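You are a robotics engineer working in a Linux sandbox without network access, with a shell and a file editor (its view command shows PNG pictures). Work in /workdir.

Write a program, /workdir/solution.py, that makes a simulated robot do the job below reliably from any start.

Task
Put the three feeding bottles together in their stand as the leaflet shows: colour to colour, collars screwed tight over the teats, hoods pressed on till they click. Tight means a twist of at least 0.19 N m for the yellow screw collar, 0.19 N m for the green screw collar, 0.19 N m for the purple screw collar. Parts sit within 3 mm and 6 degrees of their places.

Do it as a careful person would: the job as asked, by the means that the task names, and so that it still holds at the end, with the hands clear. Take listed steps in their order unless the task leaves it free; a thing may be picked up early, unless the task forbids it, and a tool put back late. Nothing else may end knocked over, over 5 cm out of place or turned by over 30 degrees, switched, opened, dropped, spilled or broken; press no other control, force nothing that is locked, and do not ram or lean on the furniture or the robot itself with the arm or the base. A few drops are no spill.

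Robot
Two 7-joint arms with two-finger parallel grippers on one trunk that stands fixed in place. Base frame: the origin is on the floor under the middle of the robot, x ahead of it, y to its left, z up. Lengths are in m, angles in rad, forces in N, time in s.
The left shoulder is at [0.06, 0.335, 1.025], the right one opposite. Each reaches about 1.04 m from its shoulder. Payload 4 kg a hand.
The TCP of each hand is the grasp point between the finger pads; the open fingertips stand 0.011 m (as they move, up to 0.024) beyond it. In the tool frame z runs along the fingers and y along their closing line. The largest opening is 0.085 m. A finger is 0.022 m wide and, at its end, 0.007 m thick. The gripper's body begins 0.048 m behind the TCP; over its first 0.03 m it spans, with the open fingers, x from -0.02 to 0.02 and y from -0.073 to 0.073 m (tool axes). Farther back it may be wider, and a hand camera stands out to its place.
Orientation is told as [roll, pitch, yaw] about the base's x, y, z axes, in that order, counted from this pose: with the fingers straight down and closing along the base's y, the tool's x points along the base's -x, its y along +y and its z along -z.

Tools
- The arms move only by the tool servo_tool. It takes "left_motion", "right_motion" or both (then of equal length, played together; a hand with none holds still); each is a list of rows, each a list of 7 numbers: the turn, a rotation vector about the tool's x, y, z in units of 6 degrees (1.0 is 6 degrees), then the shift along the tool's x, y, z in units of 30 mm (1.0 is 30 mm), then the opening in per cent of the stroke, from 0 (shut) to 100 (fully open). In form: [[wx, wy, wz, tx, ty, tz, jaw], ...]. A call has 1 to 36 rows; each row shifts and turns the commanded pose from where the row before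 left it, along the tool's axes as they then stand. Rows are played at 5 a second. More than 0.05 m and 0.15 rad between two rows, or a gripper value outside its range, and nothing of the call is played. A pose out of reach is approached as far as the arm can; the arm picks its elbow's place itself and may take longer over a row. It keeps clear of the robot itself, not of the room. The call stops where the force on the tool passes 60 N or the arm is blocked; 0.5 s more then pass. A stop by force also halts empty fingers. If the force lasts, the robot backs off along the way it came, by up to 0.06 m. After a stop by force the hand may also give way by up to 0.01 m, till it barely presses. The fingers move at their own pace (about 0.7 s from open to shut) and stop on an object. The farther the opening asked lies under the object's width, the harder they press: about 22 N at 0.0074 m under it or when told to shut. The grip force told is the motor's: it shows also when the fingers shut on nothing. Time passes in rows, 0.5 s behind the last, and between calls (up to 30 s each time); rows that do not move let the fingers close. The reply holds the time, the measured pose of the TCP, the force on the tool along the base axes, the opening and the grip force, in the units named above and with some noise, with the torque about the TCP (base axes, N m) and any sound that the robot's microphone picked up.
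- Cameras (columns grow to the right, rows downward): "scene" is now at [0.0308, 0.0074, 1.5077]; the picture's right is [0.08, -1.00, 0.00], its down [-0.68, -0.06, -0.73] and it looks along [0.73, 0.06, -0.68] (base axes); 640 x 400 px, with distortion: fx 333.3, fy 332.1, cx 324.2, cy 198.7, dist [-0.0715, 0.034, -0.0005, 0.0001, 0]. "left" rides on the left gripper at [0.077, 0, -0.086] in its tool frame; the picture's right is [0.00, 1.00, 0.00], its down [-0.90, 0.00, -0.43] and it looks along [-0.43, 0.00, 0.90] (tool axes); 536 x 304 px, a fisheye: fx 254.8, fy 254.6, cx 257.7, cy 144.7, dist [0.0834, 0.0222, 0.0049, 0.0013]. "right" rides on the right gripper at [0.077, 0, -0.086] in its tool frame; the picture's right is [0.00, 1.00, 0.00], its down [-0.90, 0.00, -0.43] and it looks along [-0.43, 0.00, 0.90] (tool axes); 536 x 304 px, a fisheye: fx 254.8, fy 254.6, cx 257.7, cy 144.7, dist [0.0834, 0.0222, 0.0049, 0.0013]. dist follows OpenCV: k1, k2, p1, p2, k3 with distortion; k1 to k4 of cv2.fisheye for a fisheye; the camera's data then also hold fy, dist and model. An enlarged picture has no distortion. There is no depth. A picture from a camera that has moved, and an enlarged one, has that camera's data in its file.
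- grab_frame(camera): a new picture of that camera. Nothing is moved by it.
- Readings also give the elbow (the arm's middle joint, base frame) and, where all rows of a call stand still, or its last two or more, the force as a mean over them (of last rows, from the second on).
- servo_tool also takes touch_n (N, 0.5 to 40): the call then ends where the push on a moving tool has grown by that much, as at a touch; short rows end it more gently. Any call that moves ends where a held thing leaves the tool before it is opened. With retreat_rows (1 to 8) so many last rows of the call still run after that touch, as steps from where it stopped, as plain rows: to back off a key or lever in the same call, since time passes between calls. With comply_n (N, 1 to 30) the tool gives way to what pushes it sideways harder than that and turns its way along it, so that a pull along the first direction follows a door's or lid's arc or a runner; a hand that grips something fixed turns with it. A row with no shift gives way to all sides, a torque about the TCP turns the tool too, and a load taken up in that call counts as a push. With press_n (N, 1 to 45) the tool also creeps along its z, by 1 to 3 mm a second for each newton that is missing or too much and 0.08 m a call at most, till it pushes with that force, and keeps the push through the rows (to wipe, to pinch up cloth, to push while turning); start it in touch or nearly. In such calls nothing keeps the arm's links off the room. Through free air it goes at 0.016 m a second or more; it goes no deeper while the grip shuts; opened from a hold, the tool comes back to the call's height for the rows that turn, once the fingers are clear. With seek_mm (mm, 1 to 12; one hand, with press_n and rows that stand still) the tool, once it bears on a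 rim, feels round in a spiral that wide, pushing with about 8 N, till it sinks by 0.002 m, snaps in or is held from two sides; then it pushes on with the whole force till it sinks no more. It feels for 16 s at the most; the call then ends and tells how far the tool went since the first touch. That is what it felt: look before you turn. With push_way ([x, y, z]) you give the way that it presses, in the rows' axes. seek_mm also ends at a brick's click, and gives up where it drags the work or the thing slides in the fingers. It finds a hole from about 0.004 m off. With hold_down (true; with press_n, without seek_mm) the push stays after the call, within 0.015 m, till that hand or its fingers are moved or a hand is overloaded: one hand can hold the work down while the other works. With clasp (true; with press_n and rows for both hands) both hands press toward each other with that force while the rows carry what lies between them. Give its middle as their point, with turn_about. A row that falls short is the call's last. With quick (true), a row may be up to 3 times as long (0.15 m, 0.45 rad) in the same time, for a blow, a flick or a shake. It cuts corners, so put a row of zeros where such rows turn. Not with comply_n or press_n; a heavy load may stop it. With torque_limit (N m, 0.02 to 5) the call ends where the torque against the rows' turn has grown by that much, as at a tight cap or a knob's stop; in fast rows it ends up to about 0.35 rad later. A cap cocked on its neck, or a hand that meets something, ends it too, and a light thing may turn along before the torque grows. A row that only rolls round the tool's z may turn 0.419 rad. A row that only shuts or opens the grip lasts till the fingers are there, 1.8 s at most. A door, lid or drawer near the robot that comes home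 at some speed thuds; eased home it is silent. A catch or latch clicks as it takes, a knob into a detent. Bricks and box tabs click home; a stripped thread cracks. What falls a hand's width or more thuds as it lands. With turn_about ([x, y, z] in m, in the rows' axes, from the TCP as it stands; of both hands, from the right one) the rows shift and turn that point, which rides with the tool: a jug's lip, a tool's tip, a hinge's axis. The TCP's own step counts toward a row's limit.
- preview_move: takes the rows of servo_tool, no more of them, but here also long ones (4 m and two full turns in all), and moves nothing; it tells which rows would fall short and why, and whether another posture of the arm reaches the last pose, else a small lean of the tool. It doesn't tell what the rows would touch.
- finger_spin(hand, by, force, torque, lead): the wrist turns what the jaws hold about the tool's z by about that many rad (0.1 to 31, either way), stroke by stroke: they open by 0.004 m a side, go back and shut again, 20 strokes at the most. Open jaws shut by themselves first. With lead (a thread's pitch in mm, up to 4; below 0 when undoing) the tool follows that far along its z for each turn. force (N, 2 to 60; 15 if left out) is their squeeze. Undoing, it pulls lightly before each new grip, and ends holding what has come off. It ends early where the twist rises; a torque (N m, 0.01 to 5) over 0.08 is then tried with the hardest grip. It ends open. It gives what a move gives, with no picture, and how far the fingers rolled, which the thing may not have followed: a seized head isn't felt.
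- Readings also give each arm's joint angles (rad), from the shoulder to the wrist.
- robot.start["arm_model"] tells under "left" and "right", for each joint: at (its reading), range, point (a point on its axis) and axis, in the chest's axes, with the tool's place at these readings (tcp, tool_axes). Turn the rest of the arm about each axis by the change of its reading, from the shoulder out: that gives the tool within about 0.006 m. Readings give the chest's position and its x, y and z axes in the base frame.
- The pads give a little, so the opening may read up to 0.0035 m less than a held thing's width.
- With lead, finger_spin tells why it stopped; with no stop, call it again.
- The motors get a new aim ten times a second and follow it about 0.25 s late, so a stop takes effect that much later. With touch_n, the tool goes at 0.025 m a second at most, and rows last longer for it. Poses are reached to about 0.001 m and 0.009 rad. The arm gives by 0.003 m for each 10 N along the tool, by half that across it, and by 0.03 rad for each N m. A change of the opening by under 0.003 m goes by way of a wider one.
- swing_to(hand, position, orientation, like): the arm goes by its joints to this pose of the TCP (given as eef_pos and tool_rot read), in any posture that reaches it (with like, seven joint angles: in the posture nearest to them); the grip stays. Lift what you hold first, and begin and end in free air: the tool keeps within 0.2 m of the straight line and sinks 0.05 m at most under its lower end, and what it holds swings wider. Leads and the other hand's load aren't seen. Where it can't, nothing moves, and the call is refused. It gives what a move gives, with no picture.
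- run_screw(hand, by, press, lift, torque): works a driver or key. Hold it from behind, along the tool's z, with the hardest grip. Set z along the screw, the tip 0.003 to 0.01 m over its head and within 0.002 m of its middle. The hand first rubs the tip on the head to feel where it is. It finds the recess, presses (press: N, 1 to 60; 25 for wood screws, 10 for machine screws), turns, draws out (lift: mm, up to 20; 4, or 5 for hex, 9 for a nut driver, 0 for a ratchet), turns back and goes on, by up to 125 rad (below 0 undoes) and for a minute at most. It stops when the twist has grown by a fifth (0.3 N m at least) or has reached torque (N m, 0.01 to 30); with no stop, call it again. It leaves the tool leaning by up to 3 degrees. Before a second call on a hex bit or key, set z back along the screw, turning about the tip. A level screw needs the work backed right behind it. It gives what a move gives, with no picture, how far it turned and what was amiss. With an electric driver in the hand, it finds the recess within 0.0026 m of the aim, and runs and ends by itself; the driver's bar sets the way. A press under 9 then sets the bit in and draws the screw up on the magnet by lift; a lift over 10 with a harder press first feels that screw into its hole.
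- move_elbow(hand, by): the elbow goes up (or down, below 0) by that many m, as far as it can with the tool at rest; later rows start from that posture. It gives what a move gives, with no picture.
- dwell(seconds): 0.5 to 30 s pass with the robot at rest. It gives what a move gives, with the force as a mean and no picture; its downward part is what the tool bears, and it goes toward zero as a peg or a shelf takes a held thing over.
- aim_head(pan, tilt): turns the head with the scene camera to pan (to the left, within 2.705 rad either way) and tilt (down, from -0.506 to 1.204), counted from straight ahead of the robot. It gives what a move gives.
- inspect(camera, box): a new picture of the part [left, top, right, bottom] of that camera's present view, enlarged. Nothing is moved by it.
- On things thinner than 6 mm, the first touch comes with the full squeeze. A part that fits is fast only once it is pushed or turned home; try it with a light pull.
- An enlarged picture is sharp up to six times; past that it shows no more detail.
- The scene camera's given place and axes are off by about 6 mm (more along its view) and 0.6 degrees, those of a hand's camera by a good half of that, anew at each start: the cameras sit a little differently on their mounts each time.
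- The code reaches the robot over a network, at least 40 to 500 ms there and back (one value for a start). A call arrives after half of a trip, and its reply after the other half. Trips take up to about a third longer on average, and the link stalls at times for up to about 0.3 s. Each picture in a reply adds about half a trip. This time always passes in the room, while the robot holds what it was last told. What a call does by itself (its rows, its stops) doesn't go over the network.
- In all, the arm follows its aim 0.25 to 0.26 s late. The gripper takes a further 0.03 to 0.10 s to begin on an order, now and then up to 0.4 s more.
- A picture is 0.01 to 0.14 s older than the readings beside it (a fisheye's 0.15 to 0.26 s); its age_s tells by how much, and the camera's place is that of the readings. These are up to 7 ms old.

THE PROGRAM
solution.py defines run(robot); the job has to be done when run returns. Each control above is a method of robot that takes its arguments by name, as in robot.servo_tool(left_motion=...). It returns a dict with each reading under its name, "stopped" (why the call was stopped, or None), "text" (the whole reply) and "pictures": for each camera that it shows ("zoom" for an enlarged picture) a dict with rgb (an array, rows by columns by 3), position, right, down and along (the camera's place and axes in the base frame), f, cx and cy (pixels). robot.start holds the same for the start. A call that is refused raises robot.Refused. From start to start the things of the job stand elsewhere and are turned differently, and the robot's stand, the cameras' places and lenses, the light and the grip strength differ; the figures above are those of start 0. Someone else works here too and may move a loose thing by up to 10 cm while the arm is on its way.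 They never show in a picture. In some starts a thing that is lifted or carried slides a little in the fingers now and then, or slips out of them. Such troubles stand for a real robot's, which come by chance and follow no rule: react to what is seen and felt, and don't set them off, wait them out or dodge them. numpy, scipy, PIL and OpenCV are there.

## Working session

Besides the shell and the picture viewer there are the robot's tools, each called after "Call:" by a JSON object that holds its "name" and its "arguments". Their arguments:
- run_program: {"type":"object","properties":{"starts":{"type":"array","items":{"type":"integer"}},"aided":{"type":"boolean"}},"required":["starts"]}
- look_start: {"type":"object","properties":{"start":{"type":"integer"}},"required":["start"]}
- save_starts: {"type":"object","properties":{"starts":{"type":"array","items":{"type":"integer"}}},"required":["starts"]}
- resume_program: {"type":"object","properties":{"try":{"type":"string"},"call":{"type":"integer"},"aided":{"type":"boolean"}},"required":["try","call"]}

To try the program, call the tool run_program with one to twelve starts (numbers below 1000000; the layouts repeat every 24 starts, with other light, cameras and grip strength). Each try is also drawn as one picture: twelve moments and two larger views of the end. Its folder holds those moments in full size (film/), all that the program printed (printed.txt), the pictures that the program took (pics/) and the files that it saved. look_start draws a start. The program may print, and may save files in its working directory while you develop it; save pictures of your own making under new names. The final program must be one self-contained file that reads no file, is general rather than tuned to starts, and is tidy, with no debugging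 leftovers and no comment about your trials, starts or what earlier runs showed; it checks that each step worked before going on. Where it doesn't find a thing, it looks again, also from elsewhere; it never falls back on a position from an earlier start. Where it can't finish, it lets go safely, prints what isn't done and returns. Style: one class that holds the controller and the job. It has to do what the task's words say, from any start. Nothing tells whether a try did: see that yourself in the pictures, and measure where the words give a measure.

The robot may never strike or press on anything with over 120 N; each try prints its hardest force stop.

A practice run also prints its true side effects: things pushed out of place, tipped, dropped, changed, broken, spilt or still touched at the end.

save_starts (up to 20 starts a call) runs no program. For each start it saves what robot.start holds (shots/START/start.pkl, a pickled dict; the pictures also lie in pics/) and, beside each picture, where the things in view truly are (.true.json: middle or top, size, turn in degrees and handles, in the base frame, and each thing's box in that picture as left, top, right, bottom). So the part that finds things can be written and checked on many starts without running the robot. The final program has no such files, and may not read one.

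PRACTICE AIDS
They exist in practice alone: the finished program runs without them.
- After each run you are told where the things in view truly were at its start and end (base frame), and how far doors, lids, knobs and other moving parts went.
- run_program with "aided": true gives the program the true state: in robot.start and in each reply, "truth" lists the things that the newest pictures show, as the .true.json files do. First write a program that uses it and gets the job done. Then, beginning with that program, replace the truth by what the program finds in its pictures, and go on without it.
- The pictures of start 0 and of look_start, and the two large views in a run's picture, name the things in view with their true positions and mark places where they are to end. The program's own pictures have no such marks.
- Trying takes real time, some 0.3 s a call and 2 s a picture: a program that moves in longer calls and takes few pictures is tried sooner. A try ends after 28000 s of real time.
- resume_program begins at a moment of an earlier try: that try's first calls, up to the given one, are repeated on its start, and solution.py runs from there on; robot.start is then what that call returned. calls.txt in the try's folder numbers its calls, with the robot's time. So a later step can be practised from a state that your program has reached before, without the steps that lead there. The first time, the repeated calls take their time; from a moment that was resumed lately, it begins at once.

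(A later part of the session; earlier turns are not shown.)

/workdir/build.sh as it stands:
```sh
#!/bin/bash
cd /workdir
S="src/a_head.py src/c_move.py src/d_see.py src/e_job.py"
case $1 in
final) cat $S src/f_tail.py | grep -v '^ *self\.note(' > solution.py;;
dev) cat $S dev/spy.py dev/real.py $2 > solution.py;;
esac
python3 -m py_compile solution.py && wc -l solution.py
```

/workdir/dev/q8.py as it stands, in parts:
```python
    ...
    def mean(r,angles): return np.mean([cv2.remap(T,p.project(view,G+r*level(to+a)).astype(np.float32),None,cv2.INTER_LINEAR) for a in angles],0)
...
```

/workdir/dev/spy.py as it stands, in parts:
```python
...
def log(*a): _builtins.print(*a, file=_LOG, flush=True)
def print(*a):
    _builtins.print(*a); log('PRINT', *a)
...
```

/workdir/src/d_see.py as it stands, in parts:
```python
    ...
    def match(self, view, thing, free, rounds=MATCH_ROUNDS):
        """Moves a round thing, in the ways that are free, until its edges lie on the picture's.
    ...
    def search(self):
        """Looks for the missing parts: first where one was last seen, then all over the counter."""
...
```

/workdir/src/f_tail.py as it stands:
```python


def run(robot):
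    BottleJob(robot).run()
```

```bash
cd /workdir && grep -h NOTE runs/022_start18/log.txt | cut -c6-170; grep -h NOTE runs/022_start4/log.txt | grep -E "rings|calib|FOUND" | cut -c6-170; tail -2 runs/022_start4/log.txt | cut -c1-60
```

```text
rings [0.84, 0.74, 0.67]
rings [0.85, 0.75, 0.7]
rings [0.84, 0.71, 0.56]
rings [0.84, 0.73, 0.64]
calibrated right [    0.3366     1.4058    -1.1631     0.3847     2.5179     4.9782   557.0815   194.4686   930.0227 -1631.3514] median miss 0.38
calibrated right [    0.3366     1.4058    -1.1631     0.3847     2.5179     4.9782   557.0815   194.4686   930.0227 -1631.3514] median miss 0.38
recognise teat None [0.663  0.153  0.9015] -> teat [0.6649 0.1561 0.8992] score 0.53
colour teat None strength 0.28 off -0.01
FOUND teat score 0.53 | ERR [-0.1 -0.9 -0.4] tilt 0
recognise teat None [0.651  0.225  0.9015] -> teat [0.6532 0.2301 0.8994] score 0.52
colour teat None strength 0.32 off -0.06
FOUND teat score 0.52 | ERR [ 0.2 -0.9 -0.4] tilt 0
recognise collar yellow [ 0.543  -0.195   0.9015] -> collar [ 0.5419 -0.1991  0.9021] score 0.53
colour collar yellow strength 1.09 off 0.02
FOUND yellow collar score 0.53 | ERR [-1.1 -2.1 -1.4] tilt 0
recognise collar green [ 0.504  -0.009   0.9015] -> collar [ 0.5033 -0.0101  0.9033] score 0.51
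colour collar green strength 0.49 off -0.10
FOUND green collar score 0.51 | ERR [-0.7 -1.1 -0.2] tilt 0
recognise collar purple [0.684  0.054  0.9015] -> hood [0.6841 0.0512 0.8993] score 0.50
colour hood purple strength 0.38 off 0.10
FOUND purple hood score 0.50 | ERR [ 0.1 -1.8 -0.5] tilt 0
recognise collar purple [ 0.516  -0.099   0.9015] -> collar [ 0.5131 -0.1034  0.9028] score 0.46
colour collar purple strength 0.39 off 0.09
FOUND purple collar score 0.46 | ERR [-0.9 -1.4 -0.7] tilt 0
recognise hood yellow [ 0.6    -0.015   0.9015] -> hood [ 0.6019 -0.0175  0.9019] score 0.56
colour hood yellow strength 0.94 off -0.03
FOUND yellow hood score 0.56 | ERR [-0.1 -1.5 -2.1] tilt 0
recognise hood green [ 0.6    -0.102   0.9015] -> hood [ 0.6015 -0.1038  0.9025] score 0.53
colour hood green strength 0.44 off -0.07
FOUND green hood score 0.53 | ERR [-0.5 -1.8 -1.5] tilt 0
rings [0.86, 0.78, 0.67]
rings [0.86, 0.76, 0.68]
rings [0.83, 0.75, 0.61]
rings [0.86, 0.76, 0.69]
calibrated left [    1.5808    -6.3124    -0.5247     3.8685     1.4708    -0.2996   557.472    195.6435   931.4194 -1625.8815] median miss 0.18
calibrated right [    0.3596     1.5616    -1.8579     1.0737     2.5506     3.8164   557.0546   194.5057   930.7208 -1630.1873] median miss 0.36
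calibrated left [    1.5224    -6.3345     0.228      3.7319     1.479      1.4214   557.4298   195.5744   930.7216 -1627.608 ] median miss 0.38
recognise bottle yellow [0.603  0.486  0.9022] -> bottle [0.6015 0.4853 0.9031] score 0.48
colour bottle yellow strength 0.84 off -0.03
FOUND yellow bottle score 0.48 | ERR [-0.5  0.3 -0.9] tilt 0
recognise bottle purple [0.603  0.57   0.9022] -> bottle [0.6029 0.5705 0.904 ] score 0.49
colour bottle purple strength 0.24 off 0.02
FOUND purple bottle score 0.49 | ERR [-1.1 -0.5 -0. ] tilt 0
recognise teat None [0.726  0.234  0.9022] -> teat [0.727  0.229  0.9045] score 0.09
recognise teat None [0.72   0.282  0.9022] -> teat [0.7284 0.272  0.9006] score 0.10
recognise teat None [0.48   0.708  0.9022] -> teat [0.4782 0.7121 0.9011] score 0.54
colour teat None strength 0.28 off 0.01
FOUND teat score 0.54 | ERR [-0.8 -0.9  1.2] tilt 0
recognise bottle green [0.459  0.192  0.9022] -> bottle [0.4588 0.191  0.9003] score 0.50
colour bottle green strength 0.36 off -0.04
FOUND green bottle score 0.50 | ERR [-0.2 -1.   0.3] tilt 0
rings [0.86, 0.77, 0.69]
rings [0.88, 0.81, 0.72]
rings [0.86, 0.75, 0.59]
rings [0.86, 0.76, 0.67]
calibrated right [   -3.6629     0.3147    -1.7387    -2.2248    -1.0244     1.8032   660.2702    40.1019   930.4546 -1571.5613] median miss 0.31
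calibrated right [   -3.6629     0.3147    -1.7387    -2.2248    -1.0244     1.8032   660.2702    40.1019   930.4546 -1571.5613] median miss 0.31
FOUND yellow bottle score 0.50 | ERR [ 1.  -0.2 -0. ] tilt 0
FOUND teat score 0.53 | ERR [ 0.8  0.4 -0.3] tilt 0
FOUND teat score 0.63 | ERR [0.7 0.1 0.2] tilt 0
FOUND teat score 0.52 | ERR [0.7 0.3 0.1] tilt 0
FOUND yellow hood score 0.51 | ERR [ 1.  -0.4 -0. ] tilt 0
FOUND green collar score 0.52 | ERR [ 0.7 -0.5 -0.2] tilt 0
FOUND purple collar score 0.53 | ERR [ 0.5 -0.7 -0.1] tilt 0
FOUND yellow collar score 0.58 | ERR [ 0.2 -0.8 -0. ] tilt 0
FOUND green hood score 0.44 | ERR [ 0.8 -0.6 -0.6] tilt 0
FOUND purple hood score 0.45 | ERR [ 0.4 -0.7  0.6] tilt 0
rings [0.86, 0.77, 0.65]
rings [0.87, 0.77, 0.68]
rings [0.85, 0.75, 0.64]
rings [0.86, 0.76, 0.69]
calibrated left [    6.5507    -3.8281     3.0011    -2.2093     0.0284    -3.72     659.8087    39.5409   930.7015 -1569.7436] median miss 0.21
calibrated right [   -3.6486     0.3654    -1.8557    -2.047     -1.055      1.6146   660.2653    40.1107   930.578  -1571.3776] median miss 0.28
calibrated left [    6.5368    -3.8366     3.1298    -2.2613     0.0389    -3.4639   659.8024    39.5341   930.5781 -1570.0111] median miss 0.26
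FOUND green bottle score 0.45 | ERR [ 0.4 -0.8  0.1] tilt 0
FOUND purple bottle score 0.54 | ERR [ 0.3  0.4 -0.3] tilt 0
PRINT after survey missing [] table 0.9000780465411373
PRINT clock 88.8 troubles 0
```

```bash
cd /workdir && ./build.sh dev
```

```text
1414 solution.py
```

Call:
{"name": "run_program", "arguments": {"starts": [4,7,21], "aided": true}}

```text
start 4: the program ran to its end; ended at 1250 s after 645 calls; force stops 0; side effects: none; picture: runs/023_start4/film.png
truly, at the start (base frame, m): bottle stand middle [0.66, 0.04, 0.915], turned -90.0 degrees; yellow feeding bottle middle [0.763, 0.01, 0.954], turned -174.0 degrees; wide teat middle [0.69, 0.256, 0.926], turned 38.0 degrees; green feeding bottle middle [0.546, -0.012, 0.954], turned 28.0 degrees; wide teat middle [0.763, 0.135, 0.922], turned -101.0 degrees; purple feeding bottle middle [0.626, 0.359, 0.958], turned -103.0 degrees; wide teat middle [0.572, 0.114, 0.922], turned -75.0 degrees; yellow screw collar middle [0.61, -0.331, 0.914], turned -88.0 degrees; yellow bottle hood middle [0.776, -0.107, 0.923], turned 67.0 degrees; green screw collar middle [0.604, -0.159, 0.914], turned -88.0 degrees; green bottle hood middle [0.695, -0.242, 0.927], turned -88.0 degrees; purple screw collar middle [0.607, -0.245, 0.914], turned -88.0 degrees; purple bottle hood middle [0.698, -0.328, 0.927], turned -88.0 degrees; collar tray middle [0.651, -0.244, 0.906], turned -88.0 degrees
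truly, at the end (base frame, m): bottle stand middle [0.659, 0.039, 0.915], turned -90.0 degrees; yellow feeding bottle middle [0.658, 0.127, 0.962], turned -168.0 degrees; wide teat middle [0.659, -0.048, 1.034], turned -38.0 degrees; green feeding bottle middle [0.66, 0.039, 0.962], turned 6.0 degrees; wide teat middle [0.658, 0.127, 1.034], turned -84.0 degrees; purple feeding bottle middle [0.659, -0.048, 0.962], turned -158.0 degrees; wide teat middle [0.66, 0.038, 1.034], turned -81.0 degrees; yellow screw collar middle [0.658, 0.127, 1.014], turned 113.0 degrees; yellow bottle hood middle [0.658, 0.127, 1.04], turned 117.0 degrees; green screw collar middle [0.66, 0.039, 1.014], turned 74.0 degrees; green bottle hood middle [0.66, 0.039, 1.04], turned -36.0 degrees; purple screw collar middle [0.659, -0.048, 1.014], turned 88.0 degrees; purple bottle hood middle [0.659, -0.048, 1.04], turned -3.0 degrees
truly, parts that move: formula water dispenser amount dial turns from 0 (shut) to 110 (open) degrees: 0 at the start, 0 to 0 on the way, 0 at the end; probe thermometer power button slides from 0 (shut) to 2 (open) mm: -0 at the start, -0 to -0 on the way, -0 at the end; formula water dispenser start button slides from 0 (shut) to 3 (open) mm: -0 at the start, -0 to -0 on the way, -0 at the end
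Trouble: the yellow bottle is no longer where it was.
Trouble: the yellow bottle is no longer where it was.
Trouble: the yellow bottle is no longer where it was.
Trouble: the yellow bottle is no longer where it was.
Trouble: the yellow bottle is no longer where it was.
Trouble: the yellow bottle is no longer where it was.
All three bottles are together: collars tight, hoods clicked on.
clock 1249.8 troubles 6

start 7: the program ran to its end; ended at 1631 s after 937 calls; force stops 0; side effects: fb yellow teat on the floor; picture: runs/023_start7/film.png
truly, at the start (base frame, m): bottle stand middle [0.61, 0.04, 0.915], turned -90.0 degrees; yellow feeding bottle middle [0.652, 0.332, 0.958], turned -110.0 degrees; wide teat middle [0.543, 0.531, 0.922], turned 95.0 degrees; green feeding bottle middle [0.627, 0.236, 0.958], turned -4.0 degrees; wide teat middle [0.712, 0.102, 0.922], turned -169.0 degrees; purple feeding bottle middle [0.652, 0.418, 0.958], turned -70.0 degrees; wide teat middle [0.518, 0.141, 0.922], turned 156.0 degrees; yellow screw collar middle [0.555, -0.336, 0.914], turned -91.0 degrees; yellow bottle hood middle [0.506, 0.002, 0.923], turned -172.0 degrees; green screw collar middle [0.558, -0.164, 0.914], turned -91.0 degrees; green bottle hood middle [0.712, -0.026, 0.923], turned -8.0 degrees; purple screw collar middle [0.557, -0.25, 0.914], turned -91.0 degrees; purple bottle hood middle [0.64, -0.297, 0.927], turned 8.0 degrees; collar tray middle [0.601, -0.25, 0.906], turned -91.0 degrees; bottle tray middle [0.608, 0.332, 0.906], turned -90.0 degrees
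truly, at the end (base frame, m): bottle stand middle [0.61, 0.04, 0.915], turned -90.0 degrees; yellow feeding bottle middle [0.611, 0.128, 0.962], turned -161.0 degrees; wide teat middle [0.293, 0.353, 0.014], turned -36.0 degrees; green feeding bottle middle [0.61, 0.039, 0.962], turned -44.0 degrees; wide teat middle [0.611, 0.127, 1.034], turned -140.0 degrees; purple feeding bottle middle [0.61, -0.049, 0.962], turned -165.0 degrees; wide teat middle [0.611, 0.039, 1.034], turned -164.0 degrees; yellow screw collar middle [0.555, -0.336, 0.914], turned -91.0 degrees; yellow bottle hood middle [0.506, 0.002, 0.923], turned -172.0 degrees; green screw collar middle [0.558, -0.164, 0.914], turned -91.0 degrees; green bottle hood middle [0.712, -0.026, 0.923], turned -8.0 degrees; purple screw collar middle [0.557, -0.25, 0.914], turned -91.0 degrees; purple bottle hood middle [0.64, -0.297, 0.927], turned 8.0 degrees; bottle leaflet middle [0.717, 0.725, 1.033], turned -92.0 degrees
truly, parts that move: formula water dispenser amount dial turns from 0 (shut) to 110 (open) degrees: 0 at the start, 0 to 0 on the way, 0 at the end; formula water dispenser start button slides from 0 (shut) to 3 (open) mm: -0 at the start, -0 to -0 on the way, -0 at the end; probe thermometer power button slides from 0 (shut) to 2 (open) mm: -0 at the start, -0 to -0 on the way, -0 at the end
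Trouble: the teat slipped out of the fingers.
Trouble: a teat is nowhere to be seen.
Trouble: a teat is nowhere to be seen.
Trouble: a teat is nowhere to be seen.
Trouble: a teat is nowhere to be seen.
Trouble: a teat is nowhere to be seen.
Trouble: a teat is nowhere to be seen.
Trouble: a teat is nowhere to be seen.
Trouble: a teat is nowhere to be seen.
Trouble: a teat is nowhere to be seen.
Trouble: a teat is nowhere to be seen.
Trouble: a teat is nowhere to be seen.
Trouble: a teat is nowhere to be seen.
Trouble: a teat is nowhere to be seen.
Trouble: a teat is nowhere to be seen.
Trouble: a teat is nowhere to be seen.
Not done: purple teat, yellow collar, green collar, purple collar, yellow tightening, green tightening, purple tightening, yellow hood, green hood, purple hood.
clock 1631.3 troubles 16

start 21: the program ran to its end; ended at 1263 s after 528 calls; force stops 0; side effects: none; picture: runs/023_start21/film.png
truly, at the start (base frame, m): bottle stand middle [0.562, 0.038, 0.915], turned -88.0 degrees; yellow feeding bottle middle [0.638, 0.325, 0.958], turned -90.0 degrees; wide teat middle [0.54, 0.301, 0.926], turned -104.0 degrees; green feeding bottle middle [0.615, 0.251, 0.958], turned -95.0 degrees; wide teat middle [0.465, 0.019, 0.922], turned -51.0 degrees; purple feeding bottle middle [0.629, 0.422, 0.958], turned -75.0 degrees; wide teat middle [0.665, 0.163, 0.922], turned 64.0 degrees; yellow screw collar middle [0.514, -0.338, 0.914], turned -90.0 degrees; yellow bottle hood middle [0.666, -0.054, 0.923], turned -2.0 degrees; green screw collar middle [0.514, -0.166, 0.914], turned -90.0 degrees; green bottle hood middle [0.68, -0.328, 0.923], turned 10.0 degrees; purple screw collar middle [0.504, -0.254, 0.914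], turned 70.0 degrees; purple bottle hood middle [0.602, -0.338, 0.927], turned -90.0 degrees; bottle tray middle [0.578, 0.34, 0.906], turned -95.0 degrees; probe thermometer power button middle [0.727, 0.128, 0.917], slid to -0.0 (shut 0.0, open 0.002); clear feeding bottle middle [0.745, 0.26, 0.975], turned -90.0 degrees
truly, at the end (base frame, m): bottle stand middle [0.562, 0.037, 0.915], turned -89.0 degrees; yellow feeding bottle middle [0.56, 0.125, 0.962], turned -153.0 degrees; wide teat middle [0.562, 0.037, 1.034], turned -133.0 degrees; green feeding bottle middle [0.563, 0.036, 0.962], turned -119.0 degrees; wide teat middle [0.564, -0.05, 1.034], turned -74.0 degrees; purple feeding bottle middle [0.564, -0.05, 0.962], turned -141.0 degrees; wide teat middle [0.561, 0.125, 1.034], turned -14.0 degrees; yellow screw collar middle [0.56, 0.125, 1.014], turned -163.0 degrees; yellow bottle hood middle [0.56, 0.125, 1.04], turned 7.0 degrees; green screw collar middle [0.563, 0.036, 1.014], turned 99.0 degrees; green bottle hood middle [0.563, 0.036, 1.04], turned 56.0 degrees; purple screw collar middle [0.564, -0.05, 1.014], turned -77.0 degrees; purple bottle hood middle [0.564, -0.05, 1.04], turned -50.0 degrees; bottle leaflet middle [0.645, 0.735, 1.033], turned -88.0 degrees
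truly, parts that move: probe thermometer power button slides from 0 (shut) to 2 (open) mm: -0 at the start, -0 to -0 on the way, -0 at the end; formula water dispenser amount dial turns from 0 (shut) to 110 (open) degrees: 0 at the start, 0 to 0 on the way, 0 at the end; formula water dispenser start button slides from 0 (shut) to 3 (open) mm: -0 at the start, -0 to -0 on the way, -0 at the end; soda maker gas button slides from 0 (shut) to 6 (open) mm: -0 at the start, -0 to -0 on the way, -0 at the end; steam steriliser start button slides from 0 (shut) to 3 (open) mm: -0 at the start, -0 to -0 on the way, -0 at the end
All three bottles are together: collars tight, hoods clicked on.
clock 1262.5 troubles 0
```

```bash
cd /workdir; n=$(grep -n "slipped" runs/023_start7/log.txt | head -1 | cut -d: -f1); sed -n "$((n-14)),$((n+6))p" runs/023_start7/log.txt | sed -E 's/ q \[[^]]*\]//; s/ T \[[^]]*\]//' | cut -c1-250; echo; grep -E "NOTE (LOCATE|settle|FOUND yellow b)|PRINT" runs/023_start4/log.txt | head -24 | cut -c1-150
```

```text
NOTE settle z 0.0008 scores 0.53 0.53 0.42
NOTE LOCATE teat moved [ 0.0  0.1 -1.3 ] tilt 0.0 level True score 0.53 | ERR [ 0.1 -0.2 -0.7] tilt 0
#173 [342.4|311] servo l n=4 [0.5415, 0.5249, 1.1193] h72.1 l30.1 r0.1 F [1.1, -0.2, -0.4] o 0.0497 g 0.0   
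#174 [349.8|315] servo l n=10 [0.5394, 0.5298, 0.9814] h72.1 l30.1 r0.0 F [-0.4, -0.4, 0.4] o 0.0497 g 0.1 {'touch_n': 4}  
#175 inspect {'camera': 'left', 'box': [177, 111, 347, 281]}
NOTE LOCATE teat moved [-0.6 -0.0  0.0] tilt 0.0 level True score 0.66 | ERR [-0.6 -0.2 -0.6] tilt 0
#176 [352.8|317] servo l n=5 [0.5413, 0.5235, 0.9447] h72.1 l30.1 r0.0 F [-0.3, -0.3, -0.2] o 0.0497 g 0.1 {'touch_n': 4}  
#177 [354.1|318] servo l n=3 [0.5409, 0.5266, 0.9331] h72.1 l30.1 r0.0 F [0.2, -0.3, -0.7] o 0.0497 g 0.1 {'touch_n': 4}  
#178 [355.4|318] servo l n=1 [0.5409, 0.5265, 0.9332] h72.1 l30.1 r0.0 F [1.0, 0.0, 0.2] o 0.0323 g 39.0   
#179 inspect {'camera': 'left', 'box': [149, 95, 366, 304]}
NOTE GRIP teat still [ 0.2  0.0 -0.2] 0.59 slid [ 0.3 -0.0 -0.4] turned [0.2 0.0 0.1] 0.59 | ERR [ 0.3 -0.2 -0.7] tilt 0
#180 [357.8|321] servo l n=3 [0.5411, 0.5267, 0.9528] h72.1 l30.1 r0.0 F [-0.5, 0.8, -1.1] o 0.0323 g 38.7   
#181 [360.1|323] servo l n=8 [0.5398, 0.5269, 1.1176] h72.1 l30.0 r0.1 F [-0.4, 0.8, -0.2] o 0.0323 g 38.8   
#182 [362.2|325] servo l n=18 [0.5228, 0.3346, 1.1198] h30.3 l29.9 r0.0 F [0.0, -1.9, -0.1] o 0.0 g 25.8  stopped in row 8 (left hand): the held thing left the tool; the commanded pose is now the  ['heard: thud, thud, thud, thud']
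PRINT Trouble: the teat slipped out of the fingers.
#183 [363.4|325] servo l n=1 [0.5236, 0.3377, 1.1197] h30.7 l30.0 r-0.2 F [0.2, 0.6, -0.4] o 0.0119 g 0.0   ['heard: thud']
#184 [365.6|327] servo l n=7 [0.6028, 0.3383, 1.1803] h0.4 l10.1 r0.0 F [-0.1, 0.2, 0.3] o 0.0119 g 0.0   
#185 grab_frame {'camera': 'left'}
#186 inspect {'camera': 'left', 'box': [362, 0, 437, 75]}
NOTE recognise teat None [0.771  0.135  0.9012] -> teat [0.7765 0.1237 0.9038] score 0.12
#187 [369.8|331] servo l n=11 [0.4887, 0.2688, 1.179] h60.3 l20.2 r0.1 F [-0.3, 0.3, -0.8] o 0.0119 g 0.2   

NOTE FOUND yellow bottle score 0.50 | ERR [ 0.7 -0.3  1.7] tilt 0
NOTE settle z 0.0004 scores 0.48 0.48 0.40
NOTE LOCATE yellow bottle moved [-0.4 -0.3 -0.9] tilt 0.0 level True score 0.48 | ERR [ 0.3 -0.7  0.8] tilt 0
NOTE LOCATE yellow bottle moved [0.1  0.0 0.4] tilt 0.0 level True score 0.30 | ERR [ 0.5 -0.6  1.3] tilt 0
PRINT Trouble: the yellow bottle is no longer where it was.
NOTE FOUND yellow bottle score 0.49 | ERR [-0.2 -0.7  1. ] tilt 0
NOTE settle z 0.0001 scores 0.48 0.48 0.39
NOTE LOCATE yellow bottle moved [ 0.5 -0.0 -0.2] tilt 0.0 level True score 0.48 | ERR [ 0.3 -0.7  0.8] tilt 0
NOTE LOCATE yellow bottle moved [ 0.1 -0.0  0.6] tilt 0.0 level True score 0.29 | ERR [ 0.5 -0.8  1.4] tilt 0
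PRINT Trouble: the yellow bottle is no longer where it was.
NOTE FOUND yellow bottle score 0.49 | ERR [ 0.  -0.5  1. ] tilt 0
NOTE settle z 0.0003 scores 0.48 0.48 0.40
NOTE LOCATE yellow bottle moved [ 0.2  0.1 -0.1] tilt 0.0 level True score 0.48 | ERR [ 0.3 -0.4  0.8] tilt 0
NOTE LOCATE yellow bottle moved [-0.4 -0.0  0.5] tilt 0.0 level True score 0.29 | ERR [-0.2 -0.4  1.3] tilt 0
PRINT Trouble: the yellow bottle is no longer where it was.
NOTE FOUND yellow bottle score 0.51 | ERR [ 0.2 -0.6  0.8] tilt 0
NOTE settle z 0.0004 scores 0.48 0.48 0.39
NOTE LOCATE yellow bottle moved [ 0.3  0.0 -0.0] tilt 0.0 level True score 0.48 | ERR [ 0.5 -0.6  0.8] tilt 0
NOTE LOCATE yellow bottle moved [-0.4  0.1  0.3] tilt 0.0 level True score 0.28 | ERR [ 0.1 -0.4  1.1] tilt 0
PRINT Trouble: the yellow bottle is no longer where it was.
NOTE FOUND yellow bottle score 0.50 | ERR [ 0.4 -0.8  0.8] tilt 0
NOTE settle z -0.0002 scores 0.48 0.48 0.38
NOTE LOCATE yellow bottle moved [-0.0   0.3  0.    ] tilt 0.0 level True score 0.48 | ERR [ 0.3 -0.4  0.8] tilt 0
NOTE LOCATE yellow bottle moved [ 0.0 -0.3  0.4] tilt 0.0 level True score 0.30 | ERR [ 0.4 -0.8  1.3] tilt 0
```

```bash
cd /workdir && cat > dev/stats.py <<'E'
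import sys,re,glob,collections,numpy as np
np.set_printoptions(precision=2,suppress=True,linewidth=200)
def vec(s): return np.array([float(x) for x in s.split()])
S=collections.defaultdict(list); hops=collections.defaultdict(list); tw=[]
for f in sorted(sum([glob.glob(f'/workdir/runs/{a}*/log.txt') for a in sys.argv[1:]],[])):
    run=f.split('/')[-2]; L=open(f).read().split('\n'); cur=None; n=0; T=[]; line=[]
    for l in L:
        m=re.match(r'#(\d+)',l); n=int(m[1]) if m else n
        if l.startswith('NOTE FIT'): cur=[l.split()[3],0,run,n]; hops[cur[0]].append(cur)
        if l.startswith('NOTE INSERT'): cur[1]+=1; S['gap',cur[0]].append(vec(re.search(r'gap \[(.*?)\]',l)[1])[2])
        if l.startswith('NOTE TIGHTEN'): T.append([])
        if l.startswith('NOTE stroke'): T[-1].append(float(l.split()[-1]))
        k=re.search(r'bottle|teat|collar|hood',l)
        if l.startswith(('NOTE LOCATE','NOTE FOUND','NOTE SEATED')): S['score',l.split()[1],k[0]].append((float(re.search(r'score (-?[\d.]+\d)',l)[1]),run[4:],n))
        if l.startswith('NOTE GRIP'):
            S['score','GRIP',k[0]].append((float(re.search(r'\] (-?[\d.]+) slid',l)[1]),run[4:],n))
            if 'SLID' in l: line.append(f'slid:{k[0]}#{n}')
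        if l.startswith('NOTE SEATED') and 'False' in l: line.append(f'askew:{k[0]}#{n}')
        if l.startswith('PRINT Trouble'): line.append(f'T#{n}')
        e=re.search(r'ERR \[(.*?)\]',l)
        if e: S['err',l.split()[1],k[0]].append(vec(e[1]))
    print(run,'steps',[len(t) for t in T],'last',[t[-1] for t in T if t],*line[:14])
for k in sorted(S):
    v=S[k]
    if k[0]=='score': print(*k,len(v),'median %.2f'%np.median([x[0] for x in v]),'low',*[f'{a}({b}#{c})' for a,b,c in sorted(v)[:3]])
    if k[0]=='err': print(*k,'rms',np.sqrt(np.mean(np.square(v),0)),'max',np.abs(v).max(0))
    if k[0]=='gap': print(*k,dict(sorted(collections.Counter(np.round(v).astype(int).tolist()).items())))
for k,v in hops.items(): print('hops',k,dict(sorted(collections.Counter(c[1] for c in v).items())),*[f'{c[2][4:]}#{c[3]}' for c in v if c[1]>3])
E
python3 dev/stats.py 023
```

```text
023_start21 steps [5, 4, 5] last [0.36, 0.3, 0.38] slid:bottle#112 slid:teat#172 slid:teat#191 slid:collar#217 slid:collar#248 slid:collar#269 slid:hood#459 slid:hood#464 slid:hood#511
023_start4 steps [5, 4, 4] last [0.3, 0.34, 0.3] T#54 T#64 T#74 T#84 T#94 T#104 slid:bottle#118 slid:bottle#123 slid:bottle#149 slid:teat#270 slid:collar#290 slid:collar#323 slid:hood#540 slid:hood#590
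023_start7 steps [] last [] slid:bottle#68 slid:bottle#135 slid:teat#165 T#182 slid:teat#250 T#303 T#349 T#394 T#441 T#485 T#529 T#575 T#620 T#665
err FOUND bottle rms [0.56 0.69 1.16] max [1.1 1.5 2. ]
err FOUND collar rms [0.76 1.19 1.09] max [1.1 1.6 1.9]
err FOUND hood rms [0.96 1.06 1.18] max [1.5 1.7 2.3]
err FOUND teat rms [0.48 0.76 1.21] max [0.8 1.3 2.1]
err GRIP bottle rms [0.49 0.43 0.96] max [1.2 1.1 1.9]
err GRIP collar rms [0.82 0.86 0.8 ] max [1.5 1.6 1.8]
err GRIP hood rms [0.67 0.79 0.66] max [1.3 1.9 1.3]
err GRIP teat rms [0.59 0.53 0.77] max [1.2 1.4 1.9]
err LOCATE bottle rms [0.6  0.51 0.79] max [1.9 1.5 1.4]
err LOCATE collar rms [0.54 0.73 1.01] max [0.9 1.6 2.2]
err LOCATE hood rms [0.51 0.68 0.69] max [0.9 1.3 1.5]
err LOCATE teat rms [0.56 0.64 0.72] max [1.4 1.4 1.5]
err SEATED bottle rms [0.44 0.31 0.66] max [0.6 0.6 0.9]
err SEATED collar rms [1.03 0.78 0.74] max [1.8 1.4 1.2]
err SEATED hood rms [0.71 0.77 1.07] max [0.9 1.7 1.7]
err SEATED teat rms [0.52 0.62 0.84] max [1.  1.4 1.5]
gap bottle {0: 5, 1: 4, 4: 1, 19: 2, 20: 2}
gap collar {0: 4, 1: 2}
gap hood {0: 2, 1: 4, 6: 3}
gap teat {-1: 1, 0: 7}
score FOUND bottle 15 median 0.50 low 0.45(start4#48) 0.46(start21#17) 0.48(start21#51)
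score FOUND collar 9 median 0.53 low 0.5(start21#24) 0.51(start7#23) 0.51(start7#24)
score FOUND hood 9 median 0.51 low 0.4(start7#20) 0.45(start21#30) 0.46(start4#28)
score FOUND teat 9 median 0.54 low 0.44(start7#51) 0.48(start21#18) 0.52(start4#20)
score GRIP bottle 41 median 0.48 low 0.34(start4#144) 0.36(start4#118) 0.36(start4#149)
score GRIP collar 24 median 0.49 low 0.13(start21#217) 0.14(start21#269) 0.16(start21#248)
score GRIP hood 22 median 0.38 low 0.19(start21#511) 0.25(start21#459) 0.28(start4#590)
score GRIP teat 33 median 0.44 low 0.14(start21#191) 0.35(start21#196) 0.38(start21#164)
score LOCATE bottle 44 median 0.48 low 0.28(start4#84) 0.28(start4#472) 0.29(start21#400)
score LOCATE collar 25 median 0.49 low 0.33(start21#405) 0.36(start4#422) 0.38(start21#297)
score LOCATE hood 12 median 0.48 low 0.37(start21#504) 0.38(start21#455) 0.39(start4#531)
score LOCATE teat 24 median 0.61 low 0.53(start4#289) 0.53(start7#172) 0.55(start4#342)
score SEATED bottle 9 median 0.53 low 0.5(start21#77) 0.52(start21#103) 0.52(start4#161)
score SEATED collar 6 median 0.43 low 0.39(start21#234) 0.41(start21#286) 0.43(start4#302)
score SEATED hood 6 median 0.43 low 0.4(start21#527) 0.4(start4#643) 0.42(start21#475)
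score SEATED teat 8 median 0.56 low 0.53(start7#259) 0.54(start21#208) 0.55(start4#223)
hops bottle {0: 6, 1: 6, 2: 1, 3: 2}
hops teat {0: 1, 1: 8}
hops collar {1: 6}
hops hood {1: 5, 4: 1} start4#576
```

```bash
cd /workdir && grep -h -E "NOTE (GRIP|INSERT|FIT)" runs/023_start21/log.txt | sed -n '1,200p' | grep -B2 -A1 SLID | cut -c6-175 | head -44; grep -h -E "NOTE (INSERT|RING)" runs/023_start4/log.txt | cut -c1-120
```

```text
GRIP bottle still [-0.1  0.0 -0.0] 0.38 slid [4.0 0.5  2.6 ] turned [-0.2  3.4 -0.1] 0.36 | ERR [ 0.6  0.1 -0.3] tilt 0
FIT green bottle left cost 0.1 pick [ 0.6155  0.252   0.9781 -0.6726  0.1047] put [ 0.5621  0.0381  0.9828 -0.8835  0.1047]
GRIP bottle SLID still [-0.2 -0.2  0.1] 0.43 slid [-0.4 -0.3 -0.6] turned [-0.2 -0.3 -0.0] 0.53 | ERR [0.6 0.  0.4] tilt 0
GRIP bottle still [0.0 0.0 0.0] 0.48 slid [-0.0  0.2  0.0] turned [-0.1 -0.0 -0.0] 0.48 | ERR [-0.1 -0.2  0.2] tilt 1

GRIP teat still [0.1 0.1 0.1 ] 0.38 slid [ 1.3  0.0 -0.5] turned [0.1 0.8 0.0] 0.42 | ERR [ 0.   0.1 -0.1] tilt 0
GRIP teat still [-0.4 -0.0  0.4] 0.43 slid [-0.6 -0.2  0.5] turned [ 0.2  -0.1  0.0] 0.43 | ERR [ 0.2 -0.3  0.3] tilt 24
GRIP teat SLID still [-0.8  0.1  0.8] 0.44 slid [-1.0  0.2   0.9] turned [ 0.0  -0.2  0.0 ] 0.44 | ERR [-0.4  0.2 -0.7] tilt 0
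INSERT teat gap [-0.2 -0.1 -1.0 ] force [0.8, -0.3, 1.0]
GRIP teat still [-0.1 -0.0 -0.0] 0.43 slid [ 1.9 -0.0 -1.5] turned [0.1 0.7 0.0] 0.42 | ERR [-0.9 -0.2 -1.2] tilt 0
FIT purple teat right cost 0.1 pick [0.4645 0.0165 0.9329 0.8906 0.1047] put [ 0.5629 -0.0511  1.0445  0.514   0.1047]
GRIP teat SLID still [-1.0  0.1  0.6] 0.14 slid [-0.6   1.5 -0.0] turned [0.0 0.5 0.0 ] 0.43 | ERR [ 0.8 -1.2 -0.1] tilt 1
GRIP teat still [ 0.7  0.0  -0.5] 0.35 slid [ 0.7 -0.3  -0.5] turned [0.7 0.1 0.0] 0.38 | ERR [ 1.2 -1.  -0.4] tilt 24

GRIP teat still [ 0.7  0.2 -0.1] 0.41 slid [ 0.8  0.3 -0.0] turned [-0.1  0.3 -0.0 ] 0.42 | ERR [-0.2 -1.4  0.2] tilt 0
FIT green collar right cost 0.2 pick [ 0.5118 -0.1685  0.9278  0.5289  0.2094] put [0.5599 0.0356 1.0311 0.6379 0.2094]
GRIP collar SLID still [ 0.6  0.1 -0.1] 0.13 slid [-0.2  1.5 -0.1] turned [ 0.0 -0.4  0.0] 0.51 | ERR [ 0.2 -1.6 -0.7] tilt 0
GRIP collar still [-0.1  0.0  0.2] 0.49 slid [0.0 0.0 0.0] turned [0.1 0.3 0.0] 0.49 | ERR [ 1.  -0.8 -0.4] tilt 2

FIT yellow collar right cost 0.7 pick [ 0.5122 -0.3373  0.927  -0.7078  0.3142] put [0.5593 0.1216 1.0317 1.0915 0.3142]
GRIP collar still [0.3 0.3  0.0] 0.50 slid [ 0.3  0.4 -0.0] turned [-0.0 -0.2 -0.0] 0.53 | ERR [ 0.7 -0.3 -0.7] tilt 0
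GRIP collar SLID still [-1.5  0.1 -0.7] 0.16 slid [-1.2  1.6 -0.6] turned [ 0.0 -0.3  0.0] 0.54 | ERR [ 1.2 -1.   0.1] tilt 2
GRIP collar still [-0.1 -0.2  0.4] 0.52 slid [-0.0 -0.2  0.3] turned [-0.0  0.2 -0.0] 0.53 | ERR [ 1.5 -1.2 -0.3] tilt 1

GRIP collar still [ 0.0 -0.0  0.2] 0.43 slid [-0.1 -0.0  0.3] turned [-0.0 -0.4 -0.0] 0.43 | ERR [ 1.4 -1.4  0.3] tilt 0
FIT purple collar right cost 0.1 pick [ 0.5034 -0.2558  0.9261  0.1767  0.1047] put [ 0.5644 -0.0514  1.0303  0.6872  0.1047]
GRIP collar SLID still [-0.4  0.2 -0.5] 0.14 slid [-0.1  1.4  0.0] turned [ 0.1 -0.4  0.0] 0.46 | ERR [ 0.4 -1.  -0.8] tilt 0
GRIP collar still [-0.3 -0.1 -0.0] 0.52 slid [-0.2 -0.1 -0.0] turned [0.1 0.1 0.0] 0.53 | ERR [ 1.1 -1.3 -0.2] tilt 1

GRIP collar still [-0.3 -0.2  0.1] 0.38 slid [-0.4 -0.2  0.1] turned [-0.1 -0.2 -0.0] 0.39 | ERR [ 1.5 -1.5  0.1] tilt 0
FIT green hood right cost 2.4 pick [ 0.6767 -0.3291  0.9279  0.0096  0.4189] put [0.5593 0.0329 1.0445 0.8107 0.4189]
GRIP hood SLID still [-0.6  0.3  1.5] 0.25 slid [ 0.3  0.7 -0.6] turned [0.7 0.7 0.3] 0.41 | ERR [ 0.5 -1.3  0.5] tilt 0
GRIP hood SLID still [-1.0  0.4 -0.3] 0.34 slid [-2.9 -0.6  3.1] turned [1.4 1.2 0.6] 0.30 | ERR [ 1.2 -1.9  0.2] tilt 1
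GRIP hood still [ 0.5 -0.0  0.0] 0.43 slid [ 0.4  0.2 -0.0 ] turned [-0.7  -0.5 -0.3] 0.43 | ERR [ 0.4 -1.8 -0.1] tilt 1

INSERT hood gap [-0.1   0.2  0.5 ] force [-0.5, -0.7, -1.5]
FIT purple hood right cost 0.1 pick [ 0.6015 -0.3392  0.9299 -0.0077  0.1047] put [ 0.5635 -0.0516  1.0428  0.6876  0.1047]
GRIP hood SLID still [-1.9  0.2  1.3] 0.19 slid [ 0.1  1.0 -0.8] turned [0.7 0.4 0.0 ] 0.46 | ERR [ 0.2 -1.   0.6] tilt 1
GRIP hood still [-0.6  0.0  0.0] 0.46 slid [-0.5   0.1  -0.0] turned [-0.1  0.6 -0.0 ] 0.48 | ERR [ 0.8 -0.9  0.2] tilt 1
NOTE RING yellow [0.66   0.1 0.9] moved [ 0.2 -0.0  0.1] score 0.89
NOTE INSERT bottle gap [ 0.2 -0.9  0.8 ] force [0.7, -1.0, -0.7]
NOTE RING purple [ 0.6 -0.0  0.9 ] moved [-0.6  0.4  0.7] score 0.79
NOTE INSERT bottle gap [ 0.8 -0.1  0.8] force [0.2, -0.2, 0.2]
NOTE RING green [0.6 0.0 0.9] moved [ 0.2 -0.2  0.4] score 0.82
NOTE INSERT bottle gap [ 0.8 -0.4 19.6] force [-0.1, 1.0, -0.8]
NOTE INSERT bottle gap [ 0.7 -0.4  3.7] force [-0.1, 0.5, -0.5]
NOTE INSERT bottle gap [-0.6 -0.5 -0.1] force [0.6, -1.3, -0.8]
NOTE INSERT teat gap [-0.1 -0.5  0.0] force [0.8, 0.5, 2.2]
NOTE INSERT teat gap [-0.0 -0.9 -0.0] force [-0.1, -0.8, 0.1]
NOTE INSERT teat gap [ 0.2 -0.6   0.1] force [0.4, 0.7, 1.0]
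NOTE INSERT collar gap [0.0 0.2 1.0] force [0.8, 0.6, 0.4]
NOTE INSERT collar gap [-0.6  1.0   0.7] force [-0.3, 0.2, -0.1]
NOTE INSERT collar gap [-1.0 -0.58    0.5] force [-0.4, 0.4, -0.7]
NOTE INSERT hood gap [-0.6 -0.2  0.6] force [1.4, 0.4, -1.2]
NOTE INSERT hood gap [ 0.2 -0.9  0.6] force [0.0, 0.0, -0.5]
NOTE INSERT hood gap [-0.3  1.2  6.5 ] force [1.0, 0.5, 0.2]
NOTE INSERT hood gap [0.6 0.1 6.2] force [-0.4, 0.8, 1.2]
NOTE INSERT hood gap [-0.99    0.4  6.2] force [-0.7, 0.4, 0.6]
NOTE INSERT hood gap [-0.6 -0.9  0.3] force [-0.3, -0.6, 1.4]
```

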